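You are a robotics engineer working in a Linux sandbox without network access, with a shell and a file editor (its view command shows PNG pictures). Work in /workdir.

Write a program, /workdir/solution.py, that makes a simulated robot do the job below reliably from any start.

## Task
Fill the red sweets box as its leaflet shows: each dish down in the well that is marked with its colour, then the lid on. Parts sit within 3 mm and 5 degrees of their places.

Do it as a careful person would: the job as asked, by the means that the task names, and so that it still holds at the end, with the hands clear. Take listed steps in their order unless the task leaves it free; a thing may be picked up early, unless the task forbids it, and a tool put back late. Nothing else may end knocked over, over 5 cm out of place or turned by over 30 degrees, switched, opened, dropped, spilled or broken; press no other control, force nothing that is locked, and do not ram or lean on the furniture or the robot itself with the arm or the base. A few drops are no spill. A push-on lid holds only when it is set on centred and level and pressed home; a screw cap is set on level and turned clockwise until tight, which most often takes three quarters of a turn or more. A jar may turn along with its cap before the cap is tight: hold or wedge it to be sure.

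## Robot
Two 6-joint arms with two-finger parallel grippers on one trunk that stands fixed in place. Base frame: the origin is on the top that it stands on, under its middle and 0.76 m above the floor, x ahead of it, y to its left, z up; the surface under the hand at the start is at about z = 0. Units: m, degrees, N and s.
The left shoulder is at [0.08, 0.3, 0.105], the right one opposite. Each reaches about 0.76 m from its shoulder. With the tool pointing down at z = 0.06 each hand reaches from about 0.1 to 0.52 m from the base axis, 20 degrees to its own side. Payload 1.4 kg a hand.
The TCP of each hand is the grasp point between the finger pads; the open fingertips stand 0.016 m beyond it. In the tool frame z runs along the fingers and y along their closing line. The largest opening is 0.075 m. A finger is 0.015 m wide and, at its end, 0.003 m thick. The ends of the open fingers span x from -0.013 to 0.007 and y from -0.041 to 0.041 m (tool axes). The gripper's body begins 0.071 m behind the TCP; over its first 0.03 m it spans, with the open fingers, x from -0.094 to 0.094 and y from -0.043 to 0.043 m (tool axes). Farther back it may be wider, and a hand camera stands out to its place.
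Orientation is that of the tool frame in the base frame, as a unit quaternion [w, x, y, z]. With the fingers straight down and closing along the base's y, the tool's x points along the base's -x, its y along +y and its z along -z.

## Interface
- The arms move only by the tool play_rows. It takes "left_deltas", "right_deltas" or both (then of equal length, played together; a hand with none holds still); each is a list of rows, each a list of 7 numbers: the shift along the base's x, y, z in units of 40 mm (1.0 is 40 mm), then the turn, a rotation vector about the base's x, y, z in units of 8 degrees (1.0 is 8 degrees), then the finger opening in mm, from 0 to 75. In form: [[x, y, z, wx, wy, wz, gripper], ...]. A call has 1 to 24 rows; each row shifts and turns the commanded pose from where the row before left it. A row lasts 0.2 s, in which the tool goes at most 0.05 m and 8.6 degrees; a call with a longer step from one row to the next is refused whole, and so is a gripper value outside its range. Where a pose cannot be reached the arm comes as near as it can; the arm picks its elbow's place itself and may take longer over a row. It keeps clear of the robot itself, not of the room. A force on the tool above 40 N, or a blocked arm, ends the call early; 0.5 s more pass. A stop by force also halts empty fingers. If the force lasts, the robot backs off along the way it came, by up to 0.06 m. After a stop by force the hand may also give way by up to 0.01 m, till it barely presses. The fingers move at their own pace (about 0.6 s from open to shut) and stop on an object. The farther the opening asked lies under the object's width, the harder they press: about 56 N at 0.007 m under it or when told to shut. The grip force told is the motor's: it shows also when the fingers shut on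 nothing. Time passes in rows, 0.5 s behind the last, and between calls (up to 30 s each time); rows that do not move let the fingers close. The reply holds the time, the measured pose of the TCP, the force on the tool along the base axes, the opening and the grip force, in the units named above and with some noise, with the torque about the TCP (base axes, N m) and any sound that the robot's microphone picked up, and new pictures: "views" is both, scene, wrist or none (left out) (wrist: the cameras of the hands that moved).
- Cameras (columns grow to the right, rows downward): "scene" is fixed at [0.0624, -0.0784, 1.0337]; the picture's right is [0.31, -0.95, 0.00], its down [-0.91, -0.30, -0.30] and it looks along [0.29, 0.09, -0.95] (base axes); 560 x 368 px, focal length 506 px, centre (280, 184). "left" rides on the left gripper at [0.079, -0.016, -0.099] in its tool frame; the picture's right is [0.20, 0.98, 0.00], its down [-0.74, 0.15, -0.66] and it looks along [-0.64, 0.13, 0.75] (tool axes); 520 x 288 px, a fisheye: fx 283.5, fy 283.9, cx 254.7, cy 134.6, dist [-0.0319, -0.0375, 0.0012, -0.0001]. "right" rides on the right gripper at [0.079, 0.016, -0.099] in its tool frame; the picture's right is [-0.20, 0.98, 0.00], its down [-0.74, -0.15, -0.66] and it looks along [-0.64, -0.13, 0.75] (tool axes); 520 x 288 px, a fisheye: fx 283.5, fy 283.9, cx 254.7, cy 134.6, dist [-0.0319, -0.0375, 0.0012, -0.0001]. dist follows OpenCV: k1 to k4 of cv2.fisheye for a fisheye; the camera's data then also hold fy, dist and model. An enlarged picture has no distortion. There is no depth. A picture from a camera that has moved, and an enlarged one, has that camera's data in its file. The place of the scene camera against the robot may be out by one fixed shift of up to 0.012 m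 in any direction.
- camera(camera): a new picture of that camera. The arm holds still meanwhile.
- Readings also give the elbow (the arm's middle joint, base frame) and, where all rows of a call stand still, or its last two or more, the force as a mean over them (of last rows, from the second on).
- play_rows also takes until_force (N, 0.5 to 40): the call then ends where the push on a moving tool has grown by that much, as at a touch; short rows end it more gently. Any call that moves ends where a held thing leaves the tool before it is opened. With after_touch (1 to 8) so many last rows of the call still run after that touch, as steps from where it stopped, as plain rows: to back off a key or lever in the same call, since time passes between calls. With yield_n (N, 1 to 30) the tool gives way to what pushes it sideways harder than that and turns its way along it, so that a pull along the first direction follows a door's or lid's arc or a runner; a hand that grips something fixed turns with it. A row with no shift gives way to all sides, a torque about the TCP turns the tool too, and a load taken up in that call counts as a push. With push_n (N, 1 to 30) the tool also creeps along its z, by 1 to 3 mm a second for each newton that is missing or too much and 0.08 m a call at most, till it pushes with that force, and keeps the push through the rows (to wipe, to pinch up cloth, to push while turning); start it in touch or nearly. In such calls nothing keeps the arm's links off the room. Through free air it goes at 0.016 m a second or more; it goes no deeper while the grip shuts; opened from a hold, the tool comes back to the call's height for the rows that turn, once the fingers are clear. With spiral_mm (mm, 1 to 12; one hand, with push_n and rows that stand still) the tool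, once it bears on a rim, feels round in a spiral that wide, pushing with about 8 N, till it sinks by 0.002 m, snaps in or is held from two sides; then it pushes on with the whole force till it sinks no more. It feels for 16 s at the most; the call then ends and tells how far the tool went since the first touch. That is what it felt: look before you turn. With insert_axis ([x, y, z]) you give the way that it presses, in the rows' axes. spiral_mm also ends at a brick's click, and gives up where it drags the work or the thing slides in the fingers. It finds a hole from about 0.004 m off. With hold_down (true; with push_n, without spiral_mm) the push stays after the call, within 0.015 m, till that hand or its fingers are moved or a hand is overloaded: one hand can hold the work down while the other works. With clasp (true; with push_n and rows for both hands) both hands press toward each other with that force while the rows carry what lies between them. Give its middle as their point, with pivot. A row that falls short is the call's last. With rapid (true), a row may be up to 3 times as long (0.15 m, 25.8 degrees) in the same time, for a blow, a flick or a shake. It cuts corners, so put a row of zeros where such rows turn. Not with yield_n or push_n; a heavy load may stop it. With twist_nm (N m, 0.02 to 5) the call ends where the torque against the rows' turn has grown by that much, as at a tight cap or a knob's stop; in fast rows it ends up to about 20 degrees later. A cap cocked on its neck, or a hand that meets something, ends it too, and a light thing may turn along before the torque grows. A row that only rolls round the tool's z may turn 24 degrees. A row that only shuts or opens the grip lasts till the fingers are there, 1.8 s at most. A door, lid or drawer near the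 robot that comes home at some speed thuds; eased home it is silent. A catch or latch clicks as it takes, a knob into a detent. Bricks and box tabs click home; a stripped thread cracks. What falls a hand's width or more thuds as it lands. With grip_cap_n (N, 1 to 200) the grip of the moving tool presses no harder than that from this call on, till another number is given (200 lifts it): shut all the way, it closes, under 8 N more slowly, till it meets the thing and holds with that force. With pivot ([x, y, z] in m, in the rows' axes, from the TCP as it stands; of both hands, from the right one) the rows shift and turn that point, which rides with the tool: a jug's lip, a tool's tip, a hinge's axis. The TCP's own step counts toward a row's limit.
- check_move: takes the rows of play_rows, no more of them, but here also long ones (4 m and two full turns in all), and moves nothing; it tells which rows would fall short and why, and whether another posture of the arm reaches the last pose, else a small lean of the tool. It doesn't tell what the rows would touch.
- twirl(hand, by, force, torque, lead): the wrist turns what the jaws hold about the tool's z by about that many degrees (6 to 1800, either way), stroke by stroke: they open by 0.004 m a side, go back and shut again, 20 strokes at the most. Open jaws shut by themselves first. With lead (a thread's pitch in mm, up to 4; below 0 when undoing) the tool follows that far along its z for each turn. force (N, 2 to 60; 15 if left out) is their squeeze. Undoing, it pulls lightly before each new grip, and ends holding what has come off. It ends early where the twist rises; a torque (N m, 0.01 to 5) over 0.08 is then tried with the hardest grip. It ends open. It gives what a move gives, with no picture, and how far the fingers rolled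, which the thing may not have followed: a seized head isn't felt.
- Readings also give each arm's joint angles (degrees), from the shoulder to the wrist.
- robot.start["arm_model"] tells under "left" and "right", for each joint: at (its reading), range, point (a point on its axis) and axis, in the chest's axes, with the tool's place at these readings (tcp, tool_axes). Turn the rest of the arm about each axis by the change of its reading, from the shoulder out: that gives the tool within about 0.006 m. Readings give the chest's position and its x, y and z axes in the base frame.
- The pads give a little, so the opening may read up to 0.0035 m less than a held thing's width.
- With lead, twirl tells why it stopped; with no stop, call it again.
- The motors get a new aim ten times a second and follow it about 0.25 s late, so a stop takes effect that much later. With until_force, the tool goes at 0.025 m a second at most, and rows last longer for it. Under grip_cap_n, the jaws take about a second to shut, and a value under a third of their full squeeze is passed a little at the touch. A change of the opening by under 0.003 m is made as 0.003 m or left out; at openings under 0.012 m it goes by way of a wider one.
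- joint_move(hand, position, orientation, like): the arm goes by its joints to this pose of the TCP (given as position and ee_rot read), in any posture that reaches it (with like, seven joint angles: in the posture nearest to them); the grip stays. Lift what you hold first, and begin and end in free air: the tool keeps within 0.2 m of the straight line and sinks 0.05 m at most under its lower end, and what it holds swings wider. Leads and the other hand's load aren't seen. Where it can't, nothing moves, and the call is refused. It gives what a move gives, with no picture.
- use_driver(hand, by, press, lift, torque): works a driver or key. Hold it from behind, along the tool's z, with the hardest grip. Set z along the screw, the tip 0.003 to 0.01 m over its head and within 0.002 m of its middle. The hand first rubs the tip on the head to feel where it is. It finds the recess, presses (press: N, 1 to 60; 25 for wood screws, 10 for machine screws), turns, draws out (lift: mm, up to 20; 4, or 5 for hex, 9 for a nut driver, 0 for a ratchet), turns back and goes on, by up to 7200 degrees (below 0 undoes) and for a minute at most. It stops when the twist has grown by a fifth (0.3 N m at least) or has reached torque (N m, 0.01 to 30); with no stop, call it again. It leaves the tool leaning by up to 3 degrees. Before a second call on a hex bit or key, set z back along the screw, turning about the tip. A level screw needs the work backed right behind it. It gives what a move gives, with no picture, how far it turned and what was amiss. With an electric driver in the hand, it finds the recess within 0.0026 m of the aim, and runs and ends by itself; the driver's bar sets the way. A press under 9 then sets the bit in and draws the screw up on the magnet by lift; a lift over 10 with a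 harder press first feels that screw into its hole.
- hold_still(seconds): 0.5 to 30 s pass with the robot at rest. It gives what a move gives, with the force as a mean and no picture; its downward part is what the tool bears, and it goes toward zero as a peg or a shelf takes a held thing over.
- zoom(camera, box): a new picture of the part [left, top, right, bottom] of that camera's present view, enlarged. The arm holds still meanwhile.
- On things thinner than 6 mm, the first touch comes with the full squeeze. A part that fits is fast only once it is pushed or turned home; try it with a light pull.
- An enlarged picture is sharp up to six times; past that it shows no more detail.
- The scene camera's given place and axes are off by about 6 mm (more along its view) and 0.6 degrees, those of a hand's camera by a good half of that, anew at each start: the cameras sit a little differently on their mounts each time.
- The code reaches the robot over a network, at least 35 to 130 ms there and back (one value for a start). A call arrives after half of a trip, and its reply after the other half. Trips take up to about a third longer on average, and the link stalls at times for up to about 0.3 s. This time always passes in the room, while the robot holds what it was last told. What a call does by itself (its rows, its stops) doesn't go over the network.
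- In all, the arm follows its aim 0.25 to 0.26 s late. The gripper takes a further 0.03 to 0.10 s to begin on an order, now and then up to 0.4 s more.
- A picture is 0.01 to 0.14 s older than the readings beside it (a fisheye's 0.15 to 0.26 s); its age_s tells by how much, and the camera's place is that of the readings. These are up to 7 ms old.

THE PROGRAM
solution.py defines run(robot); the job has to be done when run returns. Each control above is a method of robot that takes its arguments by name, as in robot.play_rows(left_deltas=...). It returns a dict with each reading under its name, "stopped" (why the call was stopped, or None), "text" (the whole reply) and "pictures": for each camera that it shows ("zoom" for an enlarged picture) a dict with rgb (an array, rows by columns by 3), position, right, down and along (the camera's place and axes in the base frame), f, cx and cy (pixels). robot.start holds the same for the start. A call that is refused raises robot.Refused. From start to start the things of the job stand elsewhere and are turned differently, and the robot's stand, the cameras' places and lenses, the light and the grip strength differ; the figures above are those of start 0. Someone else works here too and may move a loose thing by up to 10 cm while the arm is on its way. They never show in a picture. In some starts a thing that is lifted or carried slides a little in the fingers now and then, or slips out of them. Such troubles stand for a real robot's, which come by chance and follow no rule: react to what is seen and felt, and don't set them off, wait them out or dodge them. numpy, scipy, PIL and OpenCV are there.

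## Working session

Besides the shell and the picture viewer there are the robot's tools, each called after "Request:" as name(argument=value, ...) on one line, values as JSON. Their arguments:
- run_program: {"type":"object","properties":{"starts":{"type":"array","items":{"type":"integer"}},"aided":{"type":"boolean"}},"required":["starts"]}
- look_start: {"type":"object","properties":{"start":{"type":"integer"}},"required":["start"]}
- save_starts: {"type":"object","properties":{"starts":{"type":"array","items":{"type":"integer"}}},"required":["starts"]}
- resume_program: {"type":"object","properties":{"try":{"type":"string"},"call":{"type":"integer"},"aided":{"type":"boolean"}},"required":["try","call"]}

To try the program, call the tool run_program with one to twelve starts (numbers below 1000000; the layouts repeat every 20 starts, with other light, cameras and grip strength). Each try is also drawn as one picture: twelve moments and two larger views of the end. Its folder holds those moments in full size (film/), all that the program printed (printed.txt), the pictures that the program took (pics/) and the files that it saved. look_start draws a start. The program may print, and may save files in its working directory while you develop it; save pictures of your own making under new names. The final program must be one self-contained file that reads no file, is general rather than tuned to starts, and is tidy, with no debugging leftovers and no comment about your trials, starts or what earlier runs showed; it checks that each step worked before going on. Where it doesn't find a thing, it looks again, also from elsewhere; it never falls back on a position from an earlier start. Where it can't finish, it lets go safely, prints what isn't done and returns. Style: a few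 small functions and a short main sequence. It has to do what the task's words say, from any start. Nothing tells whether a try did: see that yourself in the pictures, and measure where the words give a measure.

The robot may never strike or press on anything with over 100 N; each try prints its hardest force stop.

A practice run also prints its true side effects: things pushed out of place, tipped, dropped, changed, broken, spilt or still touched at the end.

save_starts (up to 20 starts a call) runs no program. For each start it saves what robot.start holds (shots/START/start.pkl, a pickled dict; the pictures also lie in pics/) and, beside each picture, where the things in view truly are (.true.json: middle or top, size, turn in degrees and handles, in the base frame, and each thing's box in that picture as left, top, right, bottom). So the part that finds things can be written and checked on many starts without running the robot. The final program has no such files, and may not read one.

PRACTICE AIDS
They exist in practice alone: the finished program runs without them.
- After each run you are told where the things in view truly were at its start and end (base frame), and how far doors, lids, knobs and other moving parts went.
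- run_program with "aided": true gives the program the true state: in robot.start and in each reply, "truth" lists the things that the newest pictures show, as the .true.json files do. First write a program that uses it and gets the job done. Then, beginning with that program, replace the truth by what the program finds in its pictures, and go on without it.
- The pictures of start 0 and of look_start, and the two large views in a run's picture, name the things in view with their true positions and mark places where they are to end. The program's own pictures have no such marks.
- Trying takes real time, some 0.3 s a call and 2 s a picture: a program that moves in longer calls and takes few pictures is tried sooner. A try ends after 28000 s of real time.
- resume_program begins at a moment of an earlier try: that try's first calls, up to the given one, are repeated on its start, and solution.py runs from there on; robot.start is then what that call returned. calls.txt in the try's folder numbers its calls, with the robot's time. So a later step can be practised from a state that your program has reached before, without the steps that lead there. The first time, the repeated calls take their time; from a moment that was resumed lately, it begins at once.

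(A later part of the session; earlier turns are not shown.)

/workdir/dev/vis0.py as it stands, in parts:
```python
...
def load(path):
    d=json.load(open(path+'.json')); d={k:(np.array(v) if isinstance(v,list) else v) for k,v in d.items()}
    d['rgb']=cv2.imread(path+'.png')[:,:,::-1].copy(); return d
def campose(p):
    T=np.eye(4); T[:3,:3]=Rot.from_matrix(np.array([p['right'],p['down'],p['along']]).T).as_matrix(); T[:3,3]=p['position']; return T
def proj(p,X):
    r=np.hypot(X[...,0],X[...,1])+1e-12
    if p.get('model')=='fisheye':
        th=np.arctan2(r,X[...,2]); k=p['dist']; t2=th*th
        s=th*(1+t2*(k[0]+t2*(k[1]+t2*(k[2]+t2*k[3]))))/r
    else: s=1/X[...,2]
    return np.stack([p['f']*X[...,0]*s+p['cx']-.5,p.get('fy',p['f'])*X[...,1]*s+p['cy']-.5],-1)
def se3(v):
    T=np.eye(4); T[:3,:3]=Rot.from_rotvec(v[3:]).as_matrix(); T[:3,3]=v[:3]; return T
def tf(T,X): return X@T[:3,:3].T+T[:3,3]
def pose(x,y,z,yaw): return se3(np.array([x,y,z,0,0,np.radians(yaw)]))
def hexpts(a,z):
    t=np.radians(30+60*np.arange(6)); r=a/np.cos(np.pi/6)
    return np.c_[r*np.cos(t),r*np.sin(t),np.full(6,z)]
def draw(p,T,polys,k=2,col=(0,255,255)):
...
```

View /workdir/tmp/a.png

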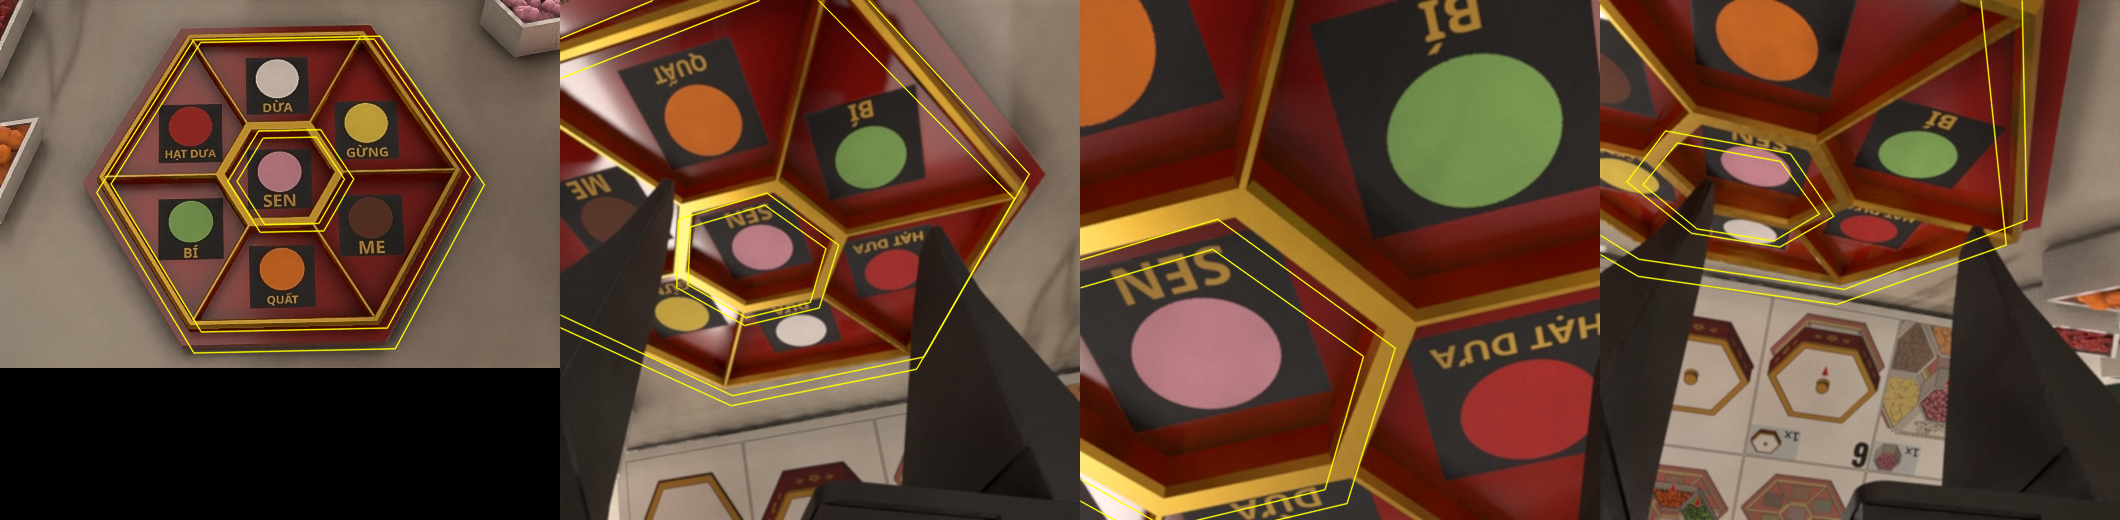

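```bash
cd /workdir; cat > dev/geo1.py <<'EOF'
from vis0 import *
B=pose(.355,0,0,0)
def faces(g,eye):
    Ao,Ai,Co,Ci,w,hc=g[:6]
    out=[]
    t=np.linspace(.12,.88,14)[:,None]
    for k in range(6):
        R=pose(0,0,0,60*k)
        fs=[]
        for a,s in ((Ao,1),(Ai,-1),(Co,1),(Ci,-1)):
            h=a*np.tan(np.pi/6); fs.append((np.array([a,-h,0]),np.array([a,h,0]),np.array([s,0,0.])))
        u=np.array([np.cos(np.pi/6),.5,0]); v=np.array([-.5,np.cos(np.pi/6),0])
        for s in (1,-1): fs.append((u*.04+s*w*v,u*.106+s*w*v,s*v))
        for a,b,n in fs:
            a,b,n=tf(R,a),tf(R,b),tf(R,n)
            X=a+t*(b-a); X[:,2]=np.where((eye-X)@n>0,.022-hc,.022)
            out.append((X,np.tile(n,(len(X),1)),np.tile((b-a)/np.linalg.norm(b-a),(len(X),1))))
    return [np.vstack(x) for x in zip(*out)]
def search(p,T,X,N,D,rng):
    uv=proj(p,tf(T,X)); d=proj(p,tf(T,X+D*1e-4))-uv; n=np.c_[-d[:,1],d[:,0]]; n/=np.linalg.norm(n,axis=1)[:,None]
    n*=np.sign(np.sum(n*(proj(p,tf(T,X+N*1e-4))-uv),1))[:,None]
    s=np.arange(-rng,rng+.01,.25); P=uv[:,None]+s[None,:,None]*n[:,None]
    v=map_coordinates(p['gold'],[P[...,1],P[...,0]],order=1,cval=np.nan)
    gr=np.nan_to_num(v[:,:-4]-v[:,4:],nan=-1); i=gr.argmax(1); m=gr.max(1)
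    ok=(m>6)&(i>0)&(i<gr.shape[1]-1)
    return uv+n*s[i+2][:,None],n,ok
g=np.array([.097,.094,.034,.029,.001,.003])
ps=[];Ts=[]
for f in ['003_start6/pics/004_zoom','003_start6/pics/005_zoom','004_start6/pics/006_zoom','004_start6/pics/008_zoom','004_start6/pics/009_zoom','004_start6/pics/011_zoom']:
    p=load('../runs/'+f); c=(p['rgb']/255.)**1*255; p['gold']=cv2.GaussianBlur(c[...,1]-c[...,2],(0,0),.8)
    T=np.linalg.inv(campose(p))@B
    X,N,D=faces([.0955,.0955,.0315,.0315,0,0],np.linalg.inv(T)[:3,3])
    best=max(((map_coordinates(p['gold'],proj(p,tf(T@pose(dx,dy,0,a),X)).T[::-1],order=1).clip(0,50).sum(),dx,dy,a) for dx in np.arange(-.02,.02,.002) for dy in np.arange(-.02,.02,.002) for a in range(-4,5,2)))
    ps.append(p);Ts.append(T@pose(best[1],best[2],0,best[3]))
Ts[4]=Ts[3].copy()
for it,rng in enumerate([12,10,8,6,6,4,4,3,3,3,2,2]):
    eyes=[np.linalg.inv(T)[:3,3] for T in Ts]
    obs=[search(p,T,*faces(g,e),rng) for p,T,e in zip(ps,Ts,eyes)]
    def res(v):
        gg=g+v[:6]*(it>3); gg[0]=g[0]
        return np.concatenate([np.sum((proj(p,tf(T@se3(v[6+6*i:12+6*i]),faces(gg,eyes[i])[0]))-o[0])*o[1],1)[o[2]] for i,(p,T,o) in enumerate(zip(ps,Ts,obs))]+[v*10])
    r=least_squares(res,np.zeros(6+6*len(ps)),loss='cauchy',f_scale=rng/5,x_scale=.001,max_nfev=8)
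    r.x[0]=0; g=g+r.x[:6]*(it>3); Ts=[T@se3(r.x[6+6*i:12+6*i]) for i,T in enumerate(Ts)]
    if it in (3,5): Ts[4]=Ts[3].copy()
    print(it,g*1000,np.median(abs(r.fun)))
ims=[]
for p,T in zip(ps,Ts):
    E=B@np.linalg.inv(T)@np.linalg.inv(campose(p))
    print(Rot.from_matrix(E[:3,:3]).as_rotvec(degrees=True),(tf(E,p['position'])-p['position'])*1000)
    im=draw(p,T,[hexpts(.106,.006),hexpts(.106,0),hexpts(g[0],.022),hexpts(g[1],.022),hexpts(g[2],.022),hexpts(g[3],.022),hexpts(g[2],.006),hexpts(g[3],.006)],1,(255,255,0))
    ims.append(cv2.copyMakeBorder(im,0,520-im.shape[0],0,560-im.shape[1],0))
cv2.imwrite('../tmp/a.png',np.vstack([np.hstack(ims[:3]),np.hstack(ims[3:])]))
import pickle; pickle.dump((ps,Ts,g),open('geo1.pkl','wb'))
EOF
cd dev; time python3 geo1.py
```

```text
0 [97. 94. 34. 29.  1.  3.] 0.9530707832358816
1 [97. 94. 34. 29.  1.  3.] 0.8851257864016425
2 [97. 94. 34. 29.  1.  3.] 0.7587827009078478
3 [97. 94. 34. 29.  1.  3.] 0.7354765915617183
4 [97.     94.0162 34.2995 29.4862  0.7327  3.18  ] 0.5313715091290654
5 [97.     94.8579 34.5831 29.8801  0.6627  3.47  ] 0.43879673101563715
6 [97.     95.0269 34.5651 29.9989  0.6182  3.5608] 0.4423898544293617
7 [97.     95.0661 34.5814 29.9895  0.6486  3.5222] 0.39890756068405653
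8 [97.     95.0605 34.6084 29.9677  0.6665  3.4731] 0.43759678304294314
9 [97.     95.0665 34.6078 29.9602  0.6683  3.4665] 0.4432312951978598
10 [97.     95.0874 34.5822 29.933   0.6827  3.4709] 0.30522376440668303
11 [97.     95.0892 34.5735 29.9217  0.6937  3.4542] 0.27397875148992945
[-0.401  -0.1322 -0.2377] [-5.5958  1.714  -6.9512]
[ 0.5907  2.3475 -0.2464] [ 36.0146 -15.1561  11.5495]
[ 0.2478 -4.3719  2.8629] [-10.9878 -11.6751  -8.7306]
[ 0.3593 -4.3215  3.1121] [ -8.6809 -12.194   -9.8168]
[ 0.0852 -4.4752  2.94  ] [ -8.383  -11.0584 -10.9838]
[-1.154  -4.3097  3.299 ] [ -3.4831 -13.3125  -6.3892]
real	0m32.857s
user	0m41.055s
sys	0m0.171s
```

View /workdir/tmp/a.png

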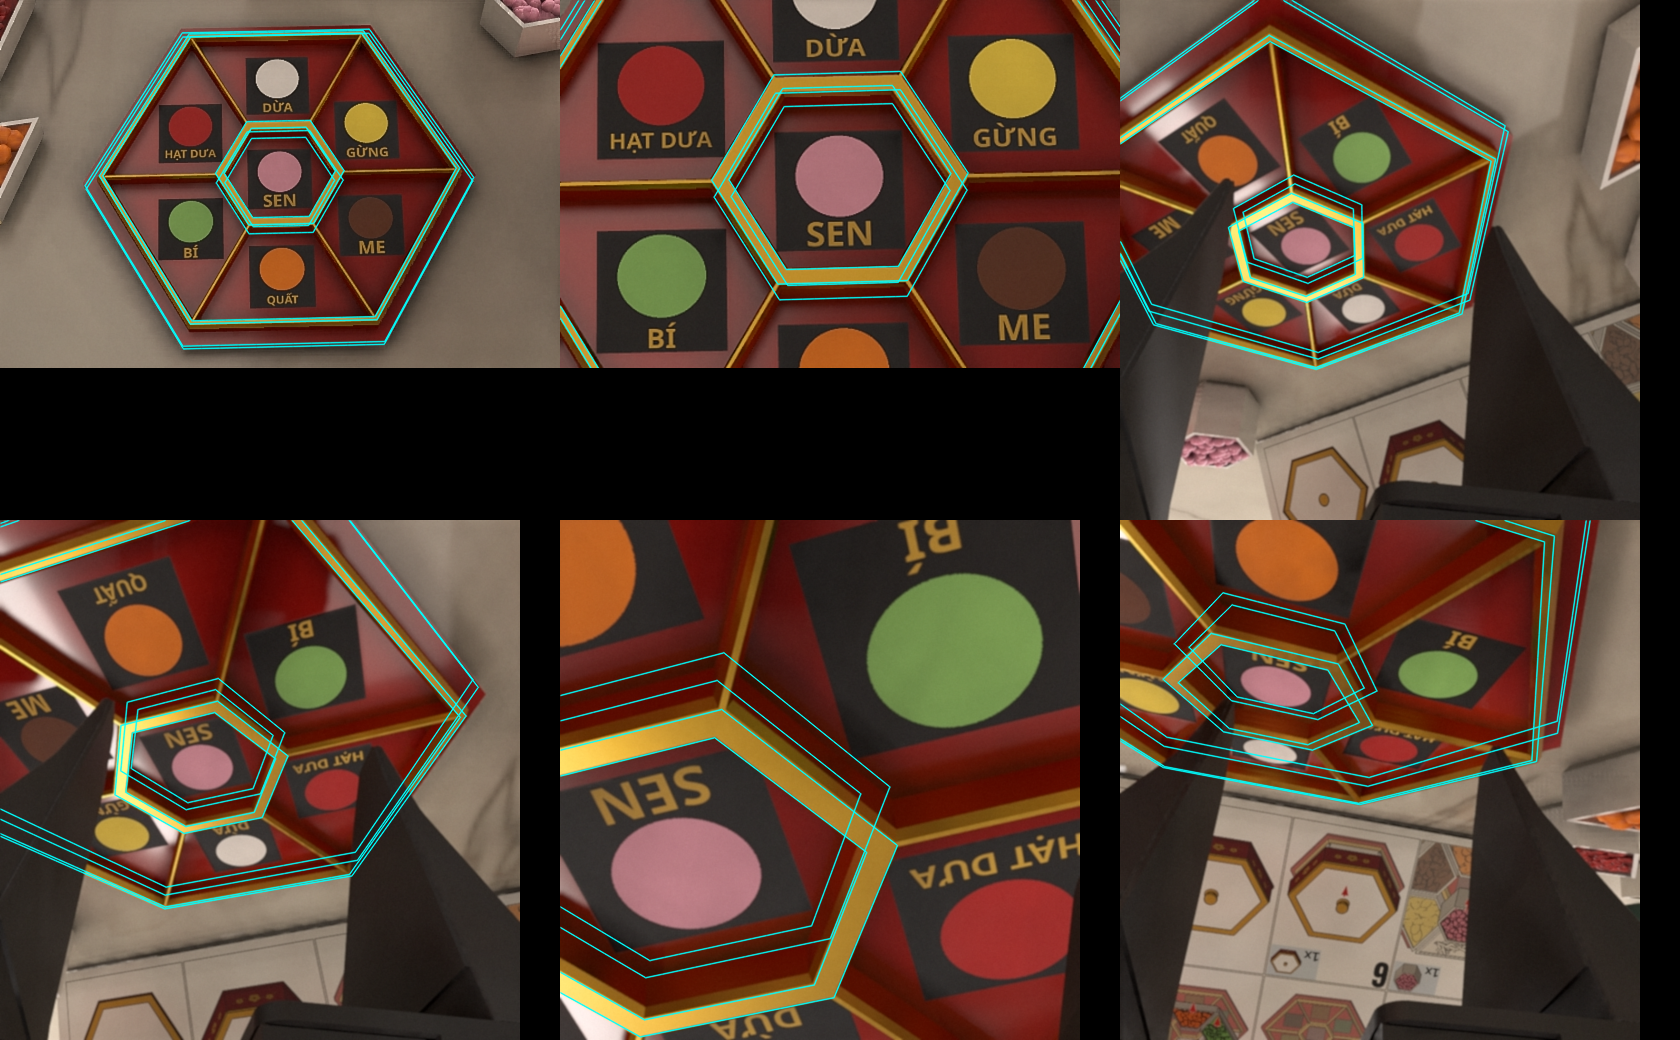

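```bash
cd /workdir
cat > dev/base.py <<'EOF'
import numpy as np, pickle
from scipy.spatial.transform import Rotation as Rot
np.set_printoptions(precision=4,suppress=True,linewidth=170)
def frame(p=(0,0,0),rotvec=(0,0,0)):
    T=np.eye(4); T[:3,:3]=Rot.from_rotvec(rotvec,degrees=True).as_matrix(); T[:3,3]=p; return T
DOWN=frame(rotvec=(0,180,0))
def tool(p,yaw,lean=0): return frame(p,(0,0,yaw))@DOWN@frame(rotvec=(0,-lean,0))
def joints(T,side):
    R=T[:3,:3]; w=T[:3,3]-R@(0.044,0,0.1663)-(0.06,0.3*side,0.105)
    b=np.arctan2(w[1],w[0]); x,y,z=(frame(rotvec=(0,0,-np.degrees(b)))[:3,:3]@R).T
    th=np.arctan2(z[0],z[2])%(2*np.pi); a=np.array([np.cos(th),0,-np.sin(th)])
    r=np.hypot(w[0],w[1])-0.02-0.074*np.sin(th); h=w[2]-0.074*np.cos(th)
    be=np.arccos(np.clip((r*r+h*h-.264**2-.2522**2)/(2*.264*.2522),-1,1))
    q1=np.arctan2(r,h)-np.arctan2(.2522*np.sin(be),.264+.2522*np.cos(be)); q3=be+np.radians(13.76)
    return np.degrees([b,q1,q3,th-q1-q3,np.arcsin(z[1]),np.arctan2(a@y,a@x)])
def ok(T,side):
    q=joints(T,side)
    return q[2]>34 and q[2]<168 and q[3]<85 and abs(q[5])<113
LOG=[]
class H:
    def __init__(s,robot,name):
        s.r=robot;s.name=name;s.side=1 if name=='left' else -1; s.g=75; s.cmd=s.read(robot.start)
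    def read(s,r):
        return frame(r[s.name+'_position'],Rot.from_quat(np.roll(r[s.name+'_ee_rot'],-1)).as_rotvec(degrees=True))
    def go(s,T,g=None,views=None,pad=0,tag='',**k):
        if g is not None: s.g=g
        d=T[:3,3]-s.cmd[:3,3]
        qa,qb=joints(s.cmd,s.side),joints(T,s.side); spin=(qb[0]+qb[5])-(qa[0]+qa[5])
        rest=Rot.from_matrix(frame(rotvec=(0,0,-spin))[:3,:3]@T[:3,:3]@s.cmd[:3,:3].T).as_rotvec(degrees=True)
        n=int(max(1,np.ceil(np.linalg.norm(d)/0.03),np.ceil((abs(spin)+np.linalg.norm(rest))/8)))
        Rs=[Rot.from_rotvec((0,0,spin*i/n),degrees=True)*Rot.from_rotvec(rest*i/n,degrees=True) for i in range(n+1)]
        rows=[[*(d/n/0.04),*((b*a.inv()).as_rotvec(degrees=True)/8),s.g] for a,b in zip(Rs,Rs[1:])]+[[0]*6+[s.g]]*pad
        while rows:
            part,rows=rows[:24],rows[24:]
            if views and not rows: k['views']=views
            r=s.r.play_rows(**{s.name+'_deltas':[[float(x) for x in row] for row in part]},**k)
        s.cmd=T; M=s.read(r)
        print(tag,r['time_s'],'cmd',T[:3,3],'err',((M-T)[:3,3]*1000).round(1),Rot.from_matrix(M[:3,:3]@T[:3,:3].T).as_rotvec(degrees=True).round(1),'F',r[s.name+'_force'],r['stopped'],r[s.name+'_joint angles'],joints(M,s.side).round(1))
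        LOG.append((tag,s.name,T,r))
        return r
EOF
cat dev/base.py > solution.py; cat >> solution.py <<'EOF'
def run(robot):
    L=H(robot,'left'); R=H(robot,'right')
    truth={t['name']:t for t in robot.start['truth']}
    LOG.append(('start',None,None,robot.start))
    def park(h):
        h.go(tool([0.30,0.3*h.side,0.15],0))
        h.go(tool([0.12,0.45*h.side,0.14],70*h.side))
    park(L);park(R)
    r=robot.camera(camera='scene'); LOG.append(('scene',None,None,r)); truth.update({t['name']:t for t in r['truth']})
    p=r['pictures']['scene']
    X=np.array([[x,y,0] for x in (.09,.56) for y in (-.43,.44)])-p['position']
    u=p['f']*(X@p['right'])/(X@p['along'])+p['cx']; v=p['f']*(X@p['down'])/(X@p['along'])+p['cy']
    LOG.append(('scenezoom',None,None,robot.zoom(camera='scene',box=[max(0,u.min()),max(0,v.min()),min(560,u.max()),min(368,v.max())])))
    bx=np.array(truth['sweets box base']['centre'])*[1,1,0]
    for h in (L,R):
        h.go(tool([0.25,0.25*h.side,0.15],0))
        s=h.side
        for (dx,dy,z,yaw,lean) in [(-.04,.04,.12,-40,0),(-.04,.04,.08,-40,0),(-.04,.04,.055,-40,0),(-.04,.04,.08,-40,0),(-.04,.04,.08,-40,20),(0,0,.08,-90,0),(0.06,0.02,.07,-90,15),(0.02,0.02,.08,-140,0),(-.03,.0,.08,0,0),(-.04,-.03,.08,50,0),(0.01,-.06,.07,50,0)]:
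            T=tool(bx+[dx,dy*s,z],yaw*s,lean)
            if ok(T,s): h.go(T,views='wrist',pad=1,tag='box')
            else: print('skip',joints(T,s))
        T=h.cmd.copy(); T[:3,3]=[0.27,0.08*s,0.13]; h.go(T)
        for n,t in truth.items():
            if 'dish' not in n and 'lid' not in n: continue
            c=t['centre']
            if (c[1]>-.05)!=(s>0): continue
            z=t['foot_top_z'][1]+0.04
            opts=[tool([c[0],c[1],z],t['yaw']+k) for k in ((0,180) if t['size'][0]>.1 and t['size'][0]<.2 else range(0,360,60))]
            opts=[T for T in opts if ok(T,s) and np.hypot(*((T@[.094,0,-.085,1])[:2]-[.06,.3*s]))>.09]
            if not opts: print('no pose',n); continue
            T=min(opts,key=lambda T:abs(joints(T,s)[5]))
            U=T.copy(); U[2,3]=max(z,0.1 if s>0 else .125)
            if ok(U,s): h.go(U)
            h.go(T,views='wrist',pad=1,tag=n)
            LOG.append((n+' zoom',h.name,T,robot.zoom(camera=h.name,box=[130,0,390,220])))
            if ok(U,s): h.go(U)
        T=h.cmd.copy(); T[:3,3]=[0.30,0.3*s,0.15]; h.go(T)
        park(h)
    pickle.dump(LOG,open('log.pkl','wb'))
EOF
```

```text
(no output)
```

Request:
run_program(starts=[0,3,8,14], aided=true)

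```text
start 0: the program ran to its end; ended at 107 s after 65 calls; force stops 0; side effects: none; picture: runs/005_start0/film.png
truly, at the start (base frame, m): sweets box base middle [0.359, -0.008, 0.011], turned -91.0 degrees; coconut dish middle [0.18, 0.171, 0.015], turned -92.0 degrees; melon seed dish middle [0.432, 0.192, 0.015], turned -90.0 degrees; winter melon dish middle [0.184, 0.3, 0.015], turned -23.0 degrees; kumquat dish middle [0.344, 0.194, 0.015], turned -83.0 degrees; tamarind dish middle [0.305, 0.362, 0.015], turned -108.0 degrees; ginger dish middle [0.411, 0.327, 0.015], turned -82.0 degrees; lotus seed dish middle [0.174, 0.019, 0.023], turned -61.0 degrees; sweets box lid middle [0.255, -0.298, 0.041], turned -81.0 degrees; sweets box leaflet middle [0.608, 0.108, 0.133], turned -88.0 degrees; dining chair middle [0.55, 0.403, -0.342], turned 0.0 degrees
truly, at the end (base frame, m): sweets box base middle [0.359, -0.008, 0.011], turned -91.0 degrees; coconut dish middle [0.18, 0.171, 0.015], turned -92.0 degrees; melon seed dish middle [0.432, 0.192, 0.015], turned -90.0 degrees; winter melon dish middle [0.184, 0.3, 0.015], turned -23.0 degrees; kumquat dish middle [0.344, 0.194, 0.015], turned -83.0 degrees; tamarind dish middle [0.305, 0.362, 0.015], turned -108.0 degrees; ginger dish middle [0.411, 0.327, 0.015], turned -82.0 degrees; lotus seed dish middle [0.174, 0.019, 0.023], turned -61.0 degrees; sweets box lid middle [0.325, -0.335, 0.041], turned -81.0 degrees
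 73.2, 90.0, 3.5] [43.5 30.3 76.7 73.3 -0.  -3.5]
box 81.4 cmd [ 0.319 -0.048  0.08 ] err [-0.2 -1.6 -0.9] [-0.2  0.1 -0. ] F [0.5, 1.2, 0.5] None [44.3, 11.3, 0.0, 102.4, 46.6, 91.6, 4.0] [ 44.3  11.3 102.4  46.5  -1.6  -4. ]
box 84.0 cmd [ 0.359 -0.008  0.08 ] err [-1.3 -0.5  0.4] [ 0.1 -0.1 -0.2] F [-0.4, -0.3, -0.1] None [48.4, 41.9, 0.0, 57.5, 80.4, 90.0, -41.4] [48.4 42.  57.3 80.6 -0.  41.4]
box 85.5 cmd [ 0.419 -0.028  0.07 ] err [-1.3 -2.4 -1. ] [-0.4  0.  -0.2] F [1.0, 0.4, -0.9] None [37.1, 38.6, 0.0, 64.4, 68.0, 78.4, -51.8] [37.1 38.6 64.6 67.9 11.6 51.8]
box 88.1 cmd [ 0.379 -0.028  0.08 ] err [-2.3 -2.6 -1. ] [-0.1  0.4 -0.4] F [-0.2, -0.2, -0.2] None [46.4, 32.2, 0.0, 73.7, 74.5, 89.8, -93.3] [46.4 32.1 73.7 74.5  0.2 93.3]
box 92.5 cmd [ 0.329 -0.008  0.08 ] err [-1.2 -1.6 -1.4] [-0.2  0.3  0.2] F [0.9, 1.4, 1.2] None [43.0, 36.1, 0.0, 67.6, 76.7, 90.0, 42.8] [ 43.   36.1  67.5  76.7   0.1 -42.7]
box 94.7 cmd [0.319 0.022 0.08 ] err [-1.4 -2.3 -0.6] [-0.   0.3 -0.1] F [0.5, 1.7, 0.7] None [45.0, 30.3, 0.0, 76.4, 73.4, 89.9, 94.9] [ 44.9  30.3  76.5  73.4   0.2 -95. ]
box 96.0 cmd [0.369 0.052 0.07 ] err [-1.7 -1.9  1.1] [ 0.3 -0.1 -0.1] F [-1.5, -1.0, 0.0] None [43.3, 45.5, 0.0, 53.5, 80.7, 89.9, 93.4] [ 43.3  45.6  53.3  80.8   0.1 -93.3]
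 97.8 cmd [ 0.27 -0.08  0.13] err [-1.1 -2.6 -1.1] [ 0.   0.  -0.2] F [0.1, 2.0, 0.8] None [37.8, 6.0, 0.0, 97.4, 76.6, 90.0, 87.9] [ 37.8   6.   97.4  76.6   0.  -87.9]
 100.2 cmd [ 0.325 -0.335  0.125] err [-0.1 -3.7  0.1] [-0.3  0.1 -0.3] F [-0.6, -0.3, 0.6] None [-10.0, 8.4, 0.0, 95.6, 76.0, 90.3, 11.3] [-10.    8.4  95.5  76.1  -0.3 -11.4]
sweets box lid 101.2 cmd [ 0.325 -0.335  0.121] err [-0.7 -3.3  0.9] [-0.2  0.2 -0.2] F [-0.3, -0.3, 1.3] None [-9.9, 8.4, 0.0, 96.3, 75.4, 90.3, 11.3] [ -9.9   8.4  96.3  75.4  -0.2 -11.3]
 102.1 cmd [ 0.325 -0.335  0.125] err [-0.4 -3.  -0.3] [-0.3  0.1 -0.2] F [-0.4, -1.0, -1.2] None [-9.9, 8.3, 0.0, 95.7, 76.0, 90.3, 11.4] [ -9.8   8.3  95.7  76.   -0.3 -11.4]
 103.1 cmd [ 0.3  -0.3   0.15] err [ 0.4 -1.8 -0.8] [-0.2  0.2 -0.1] F [0.9, 0.0, 0.8] None [-3.5, 2.4, 0.0, 96.6, 81.1, 90.2, 17.6] [ -3.5   2.4  96.6  81.1  -0.2 -17.6]
 104.3 cmd [ 0.3  -0.3   0.15] err [-0.9 -1.6  0.1] [-0.1  0.  -0.1] F [0.0, 0.2, 0.7] None [-0.3, 2.5, 0.0, 96.4, 81.1, 90.1, -0.2] [-0.3  2.6 96.3 81.2 -0.1  0.2]
 106.7 cmd [ 0.12 -0.45  0.14] err [-2.6 -1.8 -0.5] [0.2 0.1 0.1] F [-0.2, 1.7, -1.0] None [-69.4, -14.1, 0.0, 113.6, 80.7, 90.0, 0.5] [-69.4 -14.1 113.6  80.7  -0.   -0.5]

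start 3: the program ran to its end; ended at 100 s after 64 calls; force stops 0; side effects: none; picture: runs/005_start3/film.png
truly, at the start (base frame, m): sweets box base middle [0.307, 0.005, 0.011], turned -4.0 degrees; coconut dish middle [0.205, 0.2, 0.015], turned -92.0 degrees; melon seed dish middle [0.448, 0.199, 0.015], turned -84.0 degrees; winter melon dish middle [0.193, 0.319, 0.015], turned 157.0 degrees; kumquat dish middle [0.339, 0.2, 0.015], turned -85.0 degrees; tamarind dish middle [0.332, 0.33, 0.015], turned -67.0 degrees; ginger dish middle [0.433, 0.351, 0.015], turned -77.0 degrees; lotus seed dish middle [0.492, -0.165, 0.023], turned -84.0 degrees; sweets box lid middle [0.301, -0.318, 0.041], turned -95.0 degrees; sweets box leaflet middle [0.614, 0.115, 0.133], turned -89.0 degrees
truly, at the end (base frame, m): sweets box base middle [0.307, 0.005, 0.011], turned -4.0 degrees; coconut dish middle [0.205, 0.2, 0.015], turned -92.0 degrees; melon seed dish middle [0.448, 0.199, 0.015], turned -84.0 degrees; winter melon dish middle [0.193, 0.319, 0.015], turned 157.0 degrees; kumquat dish middle [0.339, 0.2, 0.015], turned -85.0 degrees; tamarind dish middle [0.332, 0.33, 0.015], turned -67.0 degrees; ginger dish middle [0.433, 0.351, 0.015], turned -77.0 degrees; lotus seed dish middle [0.492, -0.165, 0.023], turned -84.0 degrees; sweets box lid middle [0.301, -0.318, 0.041], turned -95.0 degrees
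, 11.7] [ 52.6   6.2 108.2  46.2  -4.2 -11.7]
box 73.3 cmd [0.307 0.005 0.08 ] err [-1.2  0.3 -0.4] [ 0.2 -0.2 -0.3] F [-0.2, -1.4, 0.2] None [54.8, 35.7, 0.0, 68.0, 76.1, 90.0, -34.8] [54.9 35.6 68.1 76.  -0.1 34.8]
box 74.7 cmd [ 0.367 -0.015  0.07 ] err [-1.7 -0.6 -0.8] [-0.3 -0.1 -0.2] F [1.4, 1.1, 0.8] None [43.0, 30.1, 0.0, 78.1, 61.5, 79.4, -45.8] [43.  30.2 77.9 61.7 10.6 45.9]
box 77.3 cmd [ 0.327 -0.015  0.08 ] err [-0.7 -0.1 -0.8] [ 0.   0.1 -0.1] F [-0.3, -0.6, -0.2] None [53.3, 26.7, 0.0, 81.8, 71.4, 89.9, -86.6] [53.4 26.8 81.8 71.5  0.1 86.5]
box 81.8 cmd [0.277 0.005 0.08 ] err [-1.4 -0.6 -1.8] [-0.3 -0.   0.1] F [-1.4, -1.7, 0.1] None [49.6, 29.4, 0.0, 78.2, 72.7, 90.2, 49.5] [ 49.6  29.4  78.1  72.7  -0.2 -49.5]
box 84.0 cmd [0.267 0.035 0.08 ] err [-0.7  0.  -0.9] [-0.3  0.2 -0.1] F [0.3, 1.1, 1.0] None [52.1, 25.1, 0.0, 84.2, 71.0, 90.1, 102.1] [  52.1   25.2   84.2   71.     0.  -102.1]
box 85.2 cmd [0.317 0.065 0.07 ] err [ 0.  -1.5  0.1] [-0.1  0.  -0.2] F [-1.3, -0.7, 0.1] None [49.2, 38.4, 0.0, 65.7, 76.0, 90.1, 99.4] [ 49.2  38.5  65.6  76.1  -0.  -99.3]
 87.0 cmd [ 0.27 -0.08  0.13] err [ 1.7 -1.7  1.1] [-0.3 -0.  -0.2] F [1.3, 0.4, 2.1] None [37.7, 6.7, 0.0, 96.1, 77.3, 90.2, 87.8] [ 37.7   6.8  96.   77.4  -0.2 -87.8]
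lotus seed dish 89.6 cmd [ 0.492 -0.165  0.086] err [-1.  -0.8 -0.9] [-0.1  0.1  0. ] F [-0.1, 0.8, 1.0] None [11.7, 41.3, 0.0, 57.5, 81.3, 90.0, 95.7] [ 11.8  41.2  57.5  81.3  -0.1 -95.8]
 93.2 cmd [ 0.301 -0.318  0.125] err [ 1.3  0.5 -0.5] [-0.2 -0.2  0.1] F [2.2, 1.6, -0.2] None [0.3, 2.0, 0.0, 102.7, 75.2, 90.2, -24.8] [  0.4   2.  102.6  75.2  -0.2  24.7]
sweets box lid 94.2 cmd [ 0.301 -0.318  0.121] err [ 0.2 -0.2  0.3] [-0.1  0.1  0.1] F [0.0, 0.3, 1.0] None [0.2, 2.1, 0.0, 103.4, 74.6, 90.2, -24.9] [  0.2   2.  103.4  74.7  -0.1  24.9]
 95.1 cmd [ 0.301 -0.318  0.125] err [ 0.2  0.1 -1.2] [-0.1  0.1  0.2] F [0.7, -0.5, -1.0] None [0.3, 2.0, 0.0, 102.8, 75.2, 90.2, -24.9] [  0.2   2.  102.9  75.2  -0.1  24.9]
 96.1 cmd [ 0.3  -0.3   0.15] err [-0.4  0.1 -1.1] [-0.1 -0.   0.3] F [-1.6, 0.0, -0.8] None [4.0, 1.8, 0.0, 97.3, 80.8, 90.1, -21.3] [ 3.9  1.9 97.3 80.8 -0.1 21.4]
 97.5 cmd [ 0.3  -0.3   0.15] err [-0.3  0.6 -0.6] [-0.2 -0.1  0.5] F [-0.4, 0.1, 0.0] None [0.3, 2.5, 0.0, 96.4, 80.9, 90.2, -0.2] [ 0.3  2.6 96.4 80.9 -0.2  0.1]
 99.9 cmd [ 0.12 -0.45  0.14] err [-0.5  0.6 -0.9] [ 0.1 -0.1 -0. ] F [0.0, 0.7, -0.5] None [-68.8, -14.7, 0.0, 114.1, 80.5, 89.9, 1.3] [-68.7 -14.6 114.   80.6   0.1  -1.3]

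start 8: the program ran to its end; ended at 117 s after 70 calls; force stops 0; side effects: none; picture: runs/005_start8/film.png
truly, at the start (base frame, m): sweets box base middle [0.355, 0.0, 0.011], turned -90.0 degrees; coconut dish middle [0.163, -0.003, 0.015], turned -50.0 degrees; melon seed dish middle [0.445, 0.2, 0.015], turned -94.0 degrees; winter melon dish middle [0.195, 0.379, 0.015], turned 96.0 degrees; kumquat dish middle [0.261, 0.206, 0.015], turned -102.0 degrees; tamarind dish middle [0.302, 0.346, 0.015], turned -87.0 degrees; ginger dish middle [0.459, 0.338, 0.015], turned -98.0 degrees; lotus seed dish middle [0.466, -0.165, 0.023], turned -84.0 degrees; sweets box lid middle [0.274, -0.271, 0.041], turned -98.0 degrees; sweets box leaflet middle [0.624, 0.04, 0.133], turned -93.0 degrees
truly, at the end (base frame, m): sweets box base middle [0.355, 0.0, 0.011], turned -90.0 degrees; coconut dish middle [0.163, -0.003, 0.015], turned -50.0 degrees; melon seed dish middle [0.445, 0.2, 0.015], turned -94.0 degrees; winter melon dish middle [0.195, 0.379, 0.015], turned 96.0 degrees; kumquat dish middle [0.261, 0.206, 0.015], turned -102.0 degrees; tamarind dish middle [0.302, 0.346, 0.015], turned -87.0 degrees; ginger dish middle [0.459, 0.338, 0.015], turned -98.0 degrees; lotus seed dish middle [0.466, -0.165, 0.023], turned -84.0 degrees; sweets box lid middle [0.274, -0.271, 0.041], turned -98.0 degrees
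.9, 5.4] [ 45.8  12.1 101.4  46.9  -1.9  -5.4]
box 89.5 cmd [0.355 0.    0.08 ] err [-1.4 -1.2 -0.1] [ 0.2  0.1 -0.4] F [-0.7, -0.6, -0.7] None [49.3, 42.8, 0.0, 56.0, 81.0, 89.7, -40.3] [49.3 42.9 55.8 81.1  0.2 40.3]
box 90.8 cmd [ 0.415 -0.02   0.07 ] err [-1.  -2.3 -1.8] [-0.2  0.2 -0.3] F [1.6, 0.8, 0.3] None [38.1, 39.1, 0.0, 63.9, 67.8, 78.4, -50.7] [38.1 39.1 63.9 67.9 11.7 50.7]
box 93.4 cmd [ 0.375 -0.02   0.08 ] err [-1.2 -1.6 -1.9] [-0.1  0.1 -0.2] F [-0.9, 0.0, -0.4] None [47.5, 33.1, 0.0, 72.5, 74.6, 89.9, -92.3] [47.6 33.1 72.5 74.6  0.1 92.2]
box 97.8 cmd [0.325 0.    0.08 ] err [-0.8 -1.9 -1.2] [-0.3  0.2  0.3] F [0.5, 1.0, -0.3] None [44.1, 36.8, 0.0, 66.3, 77.2, 90.1, 43.7] [ 44.1  36.9  66.2  77.3  -0.1 -43.8]
box 100.0 cmd [0.315 0.03  0.08 ] err [-0.5 -2.  -0.8] [-0.  -0.1  0.1] F [1.3, 1.7, 0.5] None [46.2, 31.1, 0.0, 75.3, 73.6, 90.1, 96.0] [ 46.2  31.   75.4  73.6  -0.1 -96.1]
box 101.2 cmd [0.365 0.06  0.07 ] err [-0.6 -1.3  0.9] [ 0.1 -0.  -0.1] F [-1.5, -1.3, 0.2] None [44.3, 47.2, 0.0, 50.5, 82.2, 90.0, 94.5] [ 44.3  47.2  50.4  82.3   0.  -94.4]
 103.0 cmd [ 0.27 -0.08  0.13] err [ 0.9 -1.  -0.7] [-0.  -0.1 -0.1] F [0.7, 1.3, 1.1] None [37.8, 6.5, 0.0, 96.8, 76.6, 90.1, 87.9] [ 37.8   6.5  96.7  76.7  -0.1 -87.9]
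lotus seed dish 107.7 cmd [ 0.466 -0.165  0.086] err [-1.4 -1.6  0.3] [-0.2 -0.  -0.2] F [-2.9, -0.1, -1.1] None [23.9, 39.1, 0.0, 60.9, 80.1, 90.1, -71.9] [23.9 39.  61.  80.  -0.2 71.9]
 110.4 cmd [ 0.274 -0.271  0.125] err [ 0.2 -1.3 -1.7] [ 0.  -0.2  0.1] F [1.0, 0.0, 0.4] None [9.8, -3.1, 0.0, 107.9, 75.0, 89.9, -12.4] [  9.9  -3.1 108.   74.9   0.   12.3]
sweets box lid 111.4 cmd [ 0.274 -0.271  0.121] err [-1.  -2.  -0.4] [0.1 0.1 0.1] F [1.4, 0.2, -0.8] None [9.7, -3.0, 0.0, 108.6, 74.6, 90.0, -12.4] [  9.7  -3.1 108.6  74.6   0.1  12.5]
 112.3 cmd [ 0.274 -0.271  0.125] err [-1.  -2.4 -1.1] [-0.   0.   0.1] F [1.3, 0.1, -0.1] None [9.7, -3.1, 0.0, 107.9, 75.2, 90.0, -12.5] [  9.7  -3.2 108.   75.2  -0.   12.5]
 113.2 cmd [ 0.3  -0.3   0.15] err [-0.8 -2.6 -1.1] [-0.1 -0.1  0.1] F [-0.3, -0.8, -0.4] None [2.9, 1.9, 0.0, 97.2, 80.8, 90.1, -19.2] [ 2.9  1.8 97.3 80.8 -0.1 19.2]
 114.4 cmd [ 0.3  -0.3   0.15] err [-1.2 -1.2  0. ] [-0.  -0.2  0.3] F [0.7, 0.5, 0.1] None [-0.2, 2.3, 0.0, 96.5, 81.0, 90.0, -0.6] [-0.2  2.3 96.5 80.9  0.   0.5]
 116.8 cmd [ 0.12 -0.45  0.14] err [-0.6 -2.2  1. ] [ 0.1  0.1 -0. ] F [0.3, 1.8, -1.5] None [-68.9, -14.0, 0.0, 113.2, 80.8, 90.1, 1.2] [-68.9 -13.9 113.2  80.9  -0.1  -1.1]

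start 14: the program ran to its end; ended at 108 s after 68 calls; force stops 0; side effects: none; picture: runs/005_start14/film.png
truly, at the start (base frame, m): sweets box base middle [0.355, 0.0, 0.011], turned -90.0 degrees; coconut dish middle [0.163, -0.076, 0.015], turned -99.0 degrees; melon seed dish middle [0.458, 0.201, 0.015], turned -99.0 degrees; winter melon dish middle [0.133, 0.135, 0.015], turned -129.0 degrees; kumquat dish middle [0.253, 0.199, 0.015], turned -118.0 degrees; tamarind dish middle [0.273, 0.344, 0.015], turned -110.0 degrees; ginger dish middle [0.42, 0.354, 0.015], turned -86.0 degrees; lotus seed dish middle [0.44, -0.164, 0.023], turned -86.0 degrees; sweets box lid middle [0.272, -0.311, 0.041], turned -93.0 degrees; sweets box leaflet middle [0.625, 0.093, 0.133], turned -91.0 degrees
truly, at the end (base frame, m): sweets box base middle [0.355, 0.0, 0.011], turned -90.0 degrees; coconut dish middle [0.163, -0.076, 0.015], turned -99.0 degrees; melon seed dish middle [0.458, 0.201, 0.015], turned -99.0 degrees; winter melon dish middle [0.133, 0.135, 0.015], turned -129.0 degrees; kumquat dish middle [0.253, 0.199, 0.015], turned -118.0 degrees; tamarind dish middle [0.273, 0.344, 0.015], turned -110.0 degrees; ginger dish middle [0.42, 0.354, 0.015], turned -86.0 degrees; lotus seed dish middle [0.44, -0.164, 0.023], turned -86.0 degrees; sweets box lid middle [0.272, -0.311, 0.041], turned -93.0 degrees
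5 33.2 72.  75.   0.2 92.1]
box 84.8 cmd [0.325 0.    0.08 ] err [-1.  -0.8 -0.6] [-0.2  0.1 -0. ] F [1.3, 1.8, -0.5] None [44.2, 36.8, 0.0, 66.3, 77.2, 90.0, 44.2] [ 44.2  36.8  66.2  77.2  -0.1 -44.2]
box 87.0 cmd [0.315 0.03  0.08 ] err [-0.2 -3.2 -1. ] [-0.3  0.2  0.1] F [0.4, 0.7, -0.1] None [46.0, 31.3, 0.0, 74.9, 74.1, 90.0, 95.9] [ 46.   31.3  75.   74.   -0.  -95.9]
box 88.1 cmd [0.365 0.06  0.07 ] err [ 0.  -0.2  0.4] [ 0.1 -0.  -0.1] F [-1.1, -1.5, -1.0] None [44.4, 47.6, 0.0, 49.9, 82.4, 90.0, 94.4] [ 44.4  47.7  49.8  82.5   0.  -94.4]
 89.9 cmd [ 0.27 -0.08  0.13] err [-0.3  0.6 -1.4] [-0.2  0.2 -0.1] F [2.0, 1.7, 0.8] None [38.2, 6.8, 0.0, 96.6, 76.8, 90.1, 88.3] [ 38.1   6.8  96.5  76.9  -0.  -88.2]
 93.9 cmd [ 0.163 -0.076  0.125] err [-0.3 -1.7 -1.3] [-0.4  0.1 -0.1] F [0.9, 0.0, 1.5] None [67.6, 3.7, 0.0, 101.1, 75.6, 90.0, -13.3] [ 67.6   3.7 101.1  75.6  -0.   13.3]
coconut dish 95.0 cmd [ 0.163 -0.076  0.07 ] err [-0.8 -1.1 -0.5] [-0.2  0.1 -0.1] F [0.1, 1.5, 0.6] None [67.7, 5.1, 0.0, 112.1, 63.1, 90.0, -13.2] [ 67.7   5.1 112.   63.1   0.   13.2]
 96.0 cmd [ 0.163 -0.076  0.125] err [-1.2 -1.1 -0.6] [-0.4  0.1  0.1] F [0.9, 0.2, -1.2] None [67.8, 3.7, 0.0, 101.0, 75.7, 90.0, -13.3] [ 67.8   3.7 100.9  75.7  -0.   13.2]
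lotus seed dish 98.8 cmd [ 0.44  -0.164  0.086] err [-0.3 -2.5 -1.4] [-0.3  0.   0.3] F [-2.9, -1.5, -0.4] None [20.9, 41.2, 0.0, 57.8, 81.0, 90.2, -13.4] [20.9 41.3 57.5 81.3 -0.2 13.4]
 101.0 cmd [ 0.272 -0.311  0.125] err [-0.8 -2.3 -1. ] [-0.1  0.1 -0. ] F [1.3, 0.1, 0.4] None [1.6, -4.7, 0.0, 109.3, 75.4, 90.1, -25.4] [  1.6  -4.6 109.3  75.4  -0.1  25.3]
sweets box lid 102.0 cmd [ 0.272 -0.311  0.121] err [-1.1 -2.3  0. ] [-0.1  0.1 -0. ] F [0.6, 0.4, 0.5] None [1.7, -4.6, 0.0, 110.0, 74.8, 90.1, -25.4] [  1.6  -4.7 110.   74.8  -0.1  25.3]
 102.8 cmd [ 0.272 -0.311  0.125] err [-0.9 -2.7 -1.5] [-0.1  0.1 -0. ] F [-0.1, 0.6, -0.8] None [1.6, -4.6, 0.0, 109.4, 75.4, 90.1, -25.4] [  1.5  -4.6 109.4  75.3  -0.1  25.4]
 103.8 cmd [ 0.3  -0.3   0.15] err [-0.3 -3.1 -1.2] [-0.1 -0.   0.2] F [-2.1, 0.2, -2.0] None [3.5, 1.7, 0.0, 97.5, 80.8, 90.1, -23.7] [ 3.6  1.7 97.5 80.8 -0.1 23.6]
 105.1 cmd [ 0.3  -0.3   0.15] err [ 0.3 -1.3 -0.7] [-0.2  0.1  0.2] F [-1.4, -0.2, 0.0] None [-0.1, 2.8, 0.0, 96.2, 81.1, 90.2, -0.4] [-0.1  2.9 96.1 81.1 -0.2  0.3]
 107.5 cmd [ 0.12 -0.45  0.14] err [-2.  -1.9 -2.1] [0.2 0.4 0.1] F [0.3, 1.5, -1.4] None [-69.0, -13.9, 0.0, 113.9, 80.4, 90.3, 0.9] [-69.  -14.  113.9  80.4  -0.4  -0.9]
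```

```bash
cd /workdir/dev; python3 -c "
import pickle,cv2,numpy as np
rows=[];sc=[]
for s in (0,3,8,14):
    L=pickle.load(open(f'../runs/005_start{s}/log.pkl','rb'))
    d={t:r for t,_,_,r in L}
    sc.append(d['scenezoom']['pictures']['zoom']['rgb'])
    ims=[d[n+' zoom']['pictures']['zoom']['rgb'][:400] if n+' zoom' in d else np.zeros((400,520,3),np.uint8) for n in ('coconut dish','tamarind dish','ginger dish','sweets box lid')]
    rows.append(np.hstack(ims))
cv2.imwrite('../tmp/a.png',cv2.resize(np.vstack(rows)[:,:,::-1],None,fx=.8,fy=.8,interpolation=cv2.INTER_AREA))
cv2.imwrite('../tmp/b.png',np.vstack([np.hstack(sc[:2]),np.hstack(sc[2:])])[:,:,::-1])
"
```

```text
(no output)
```

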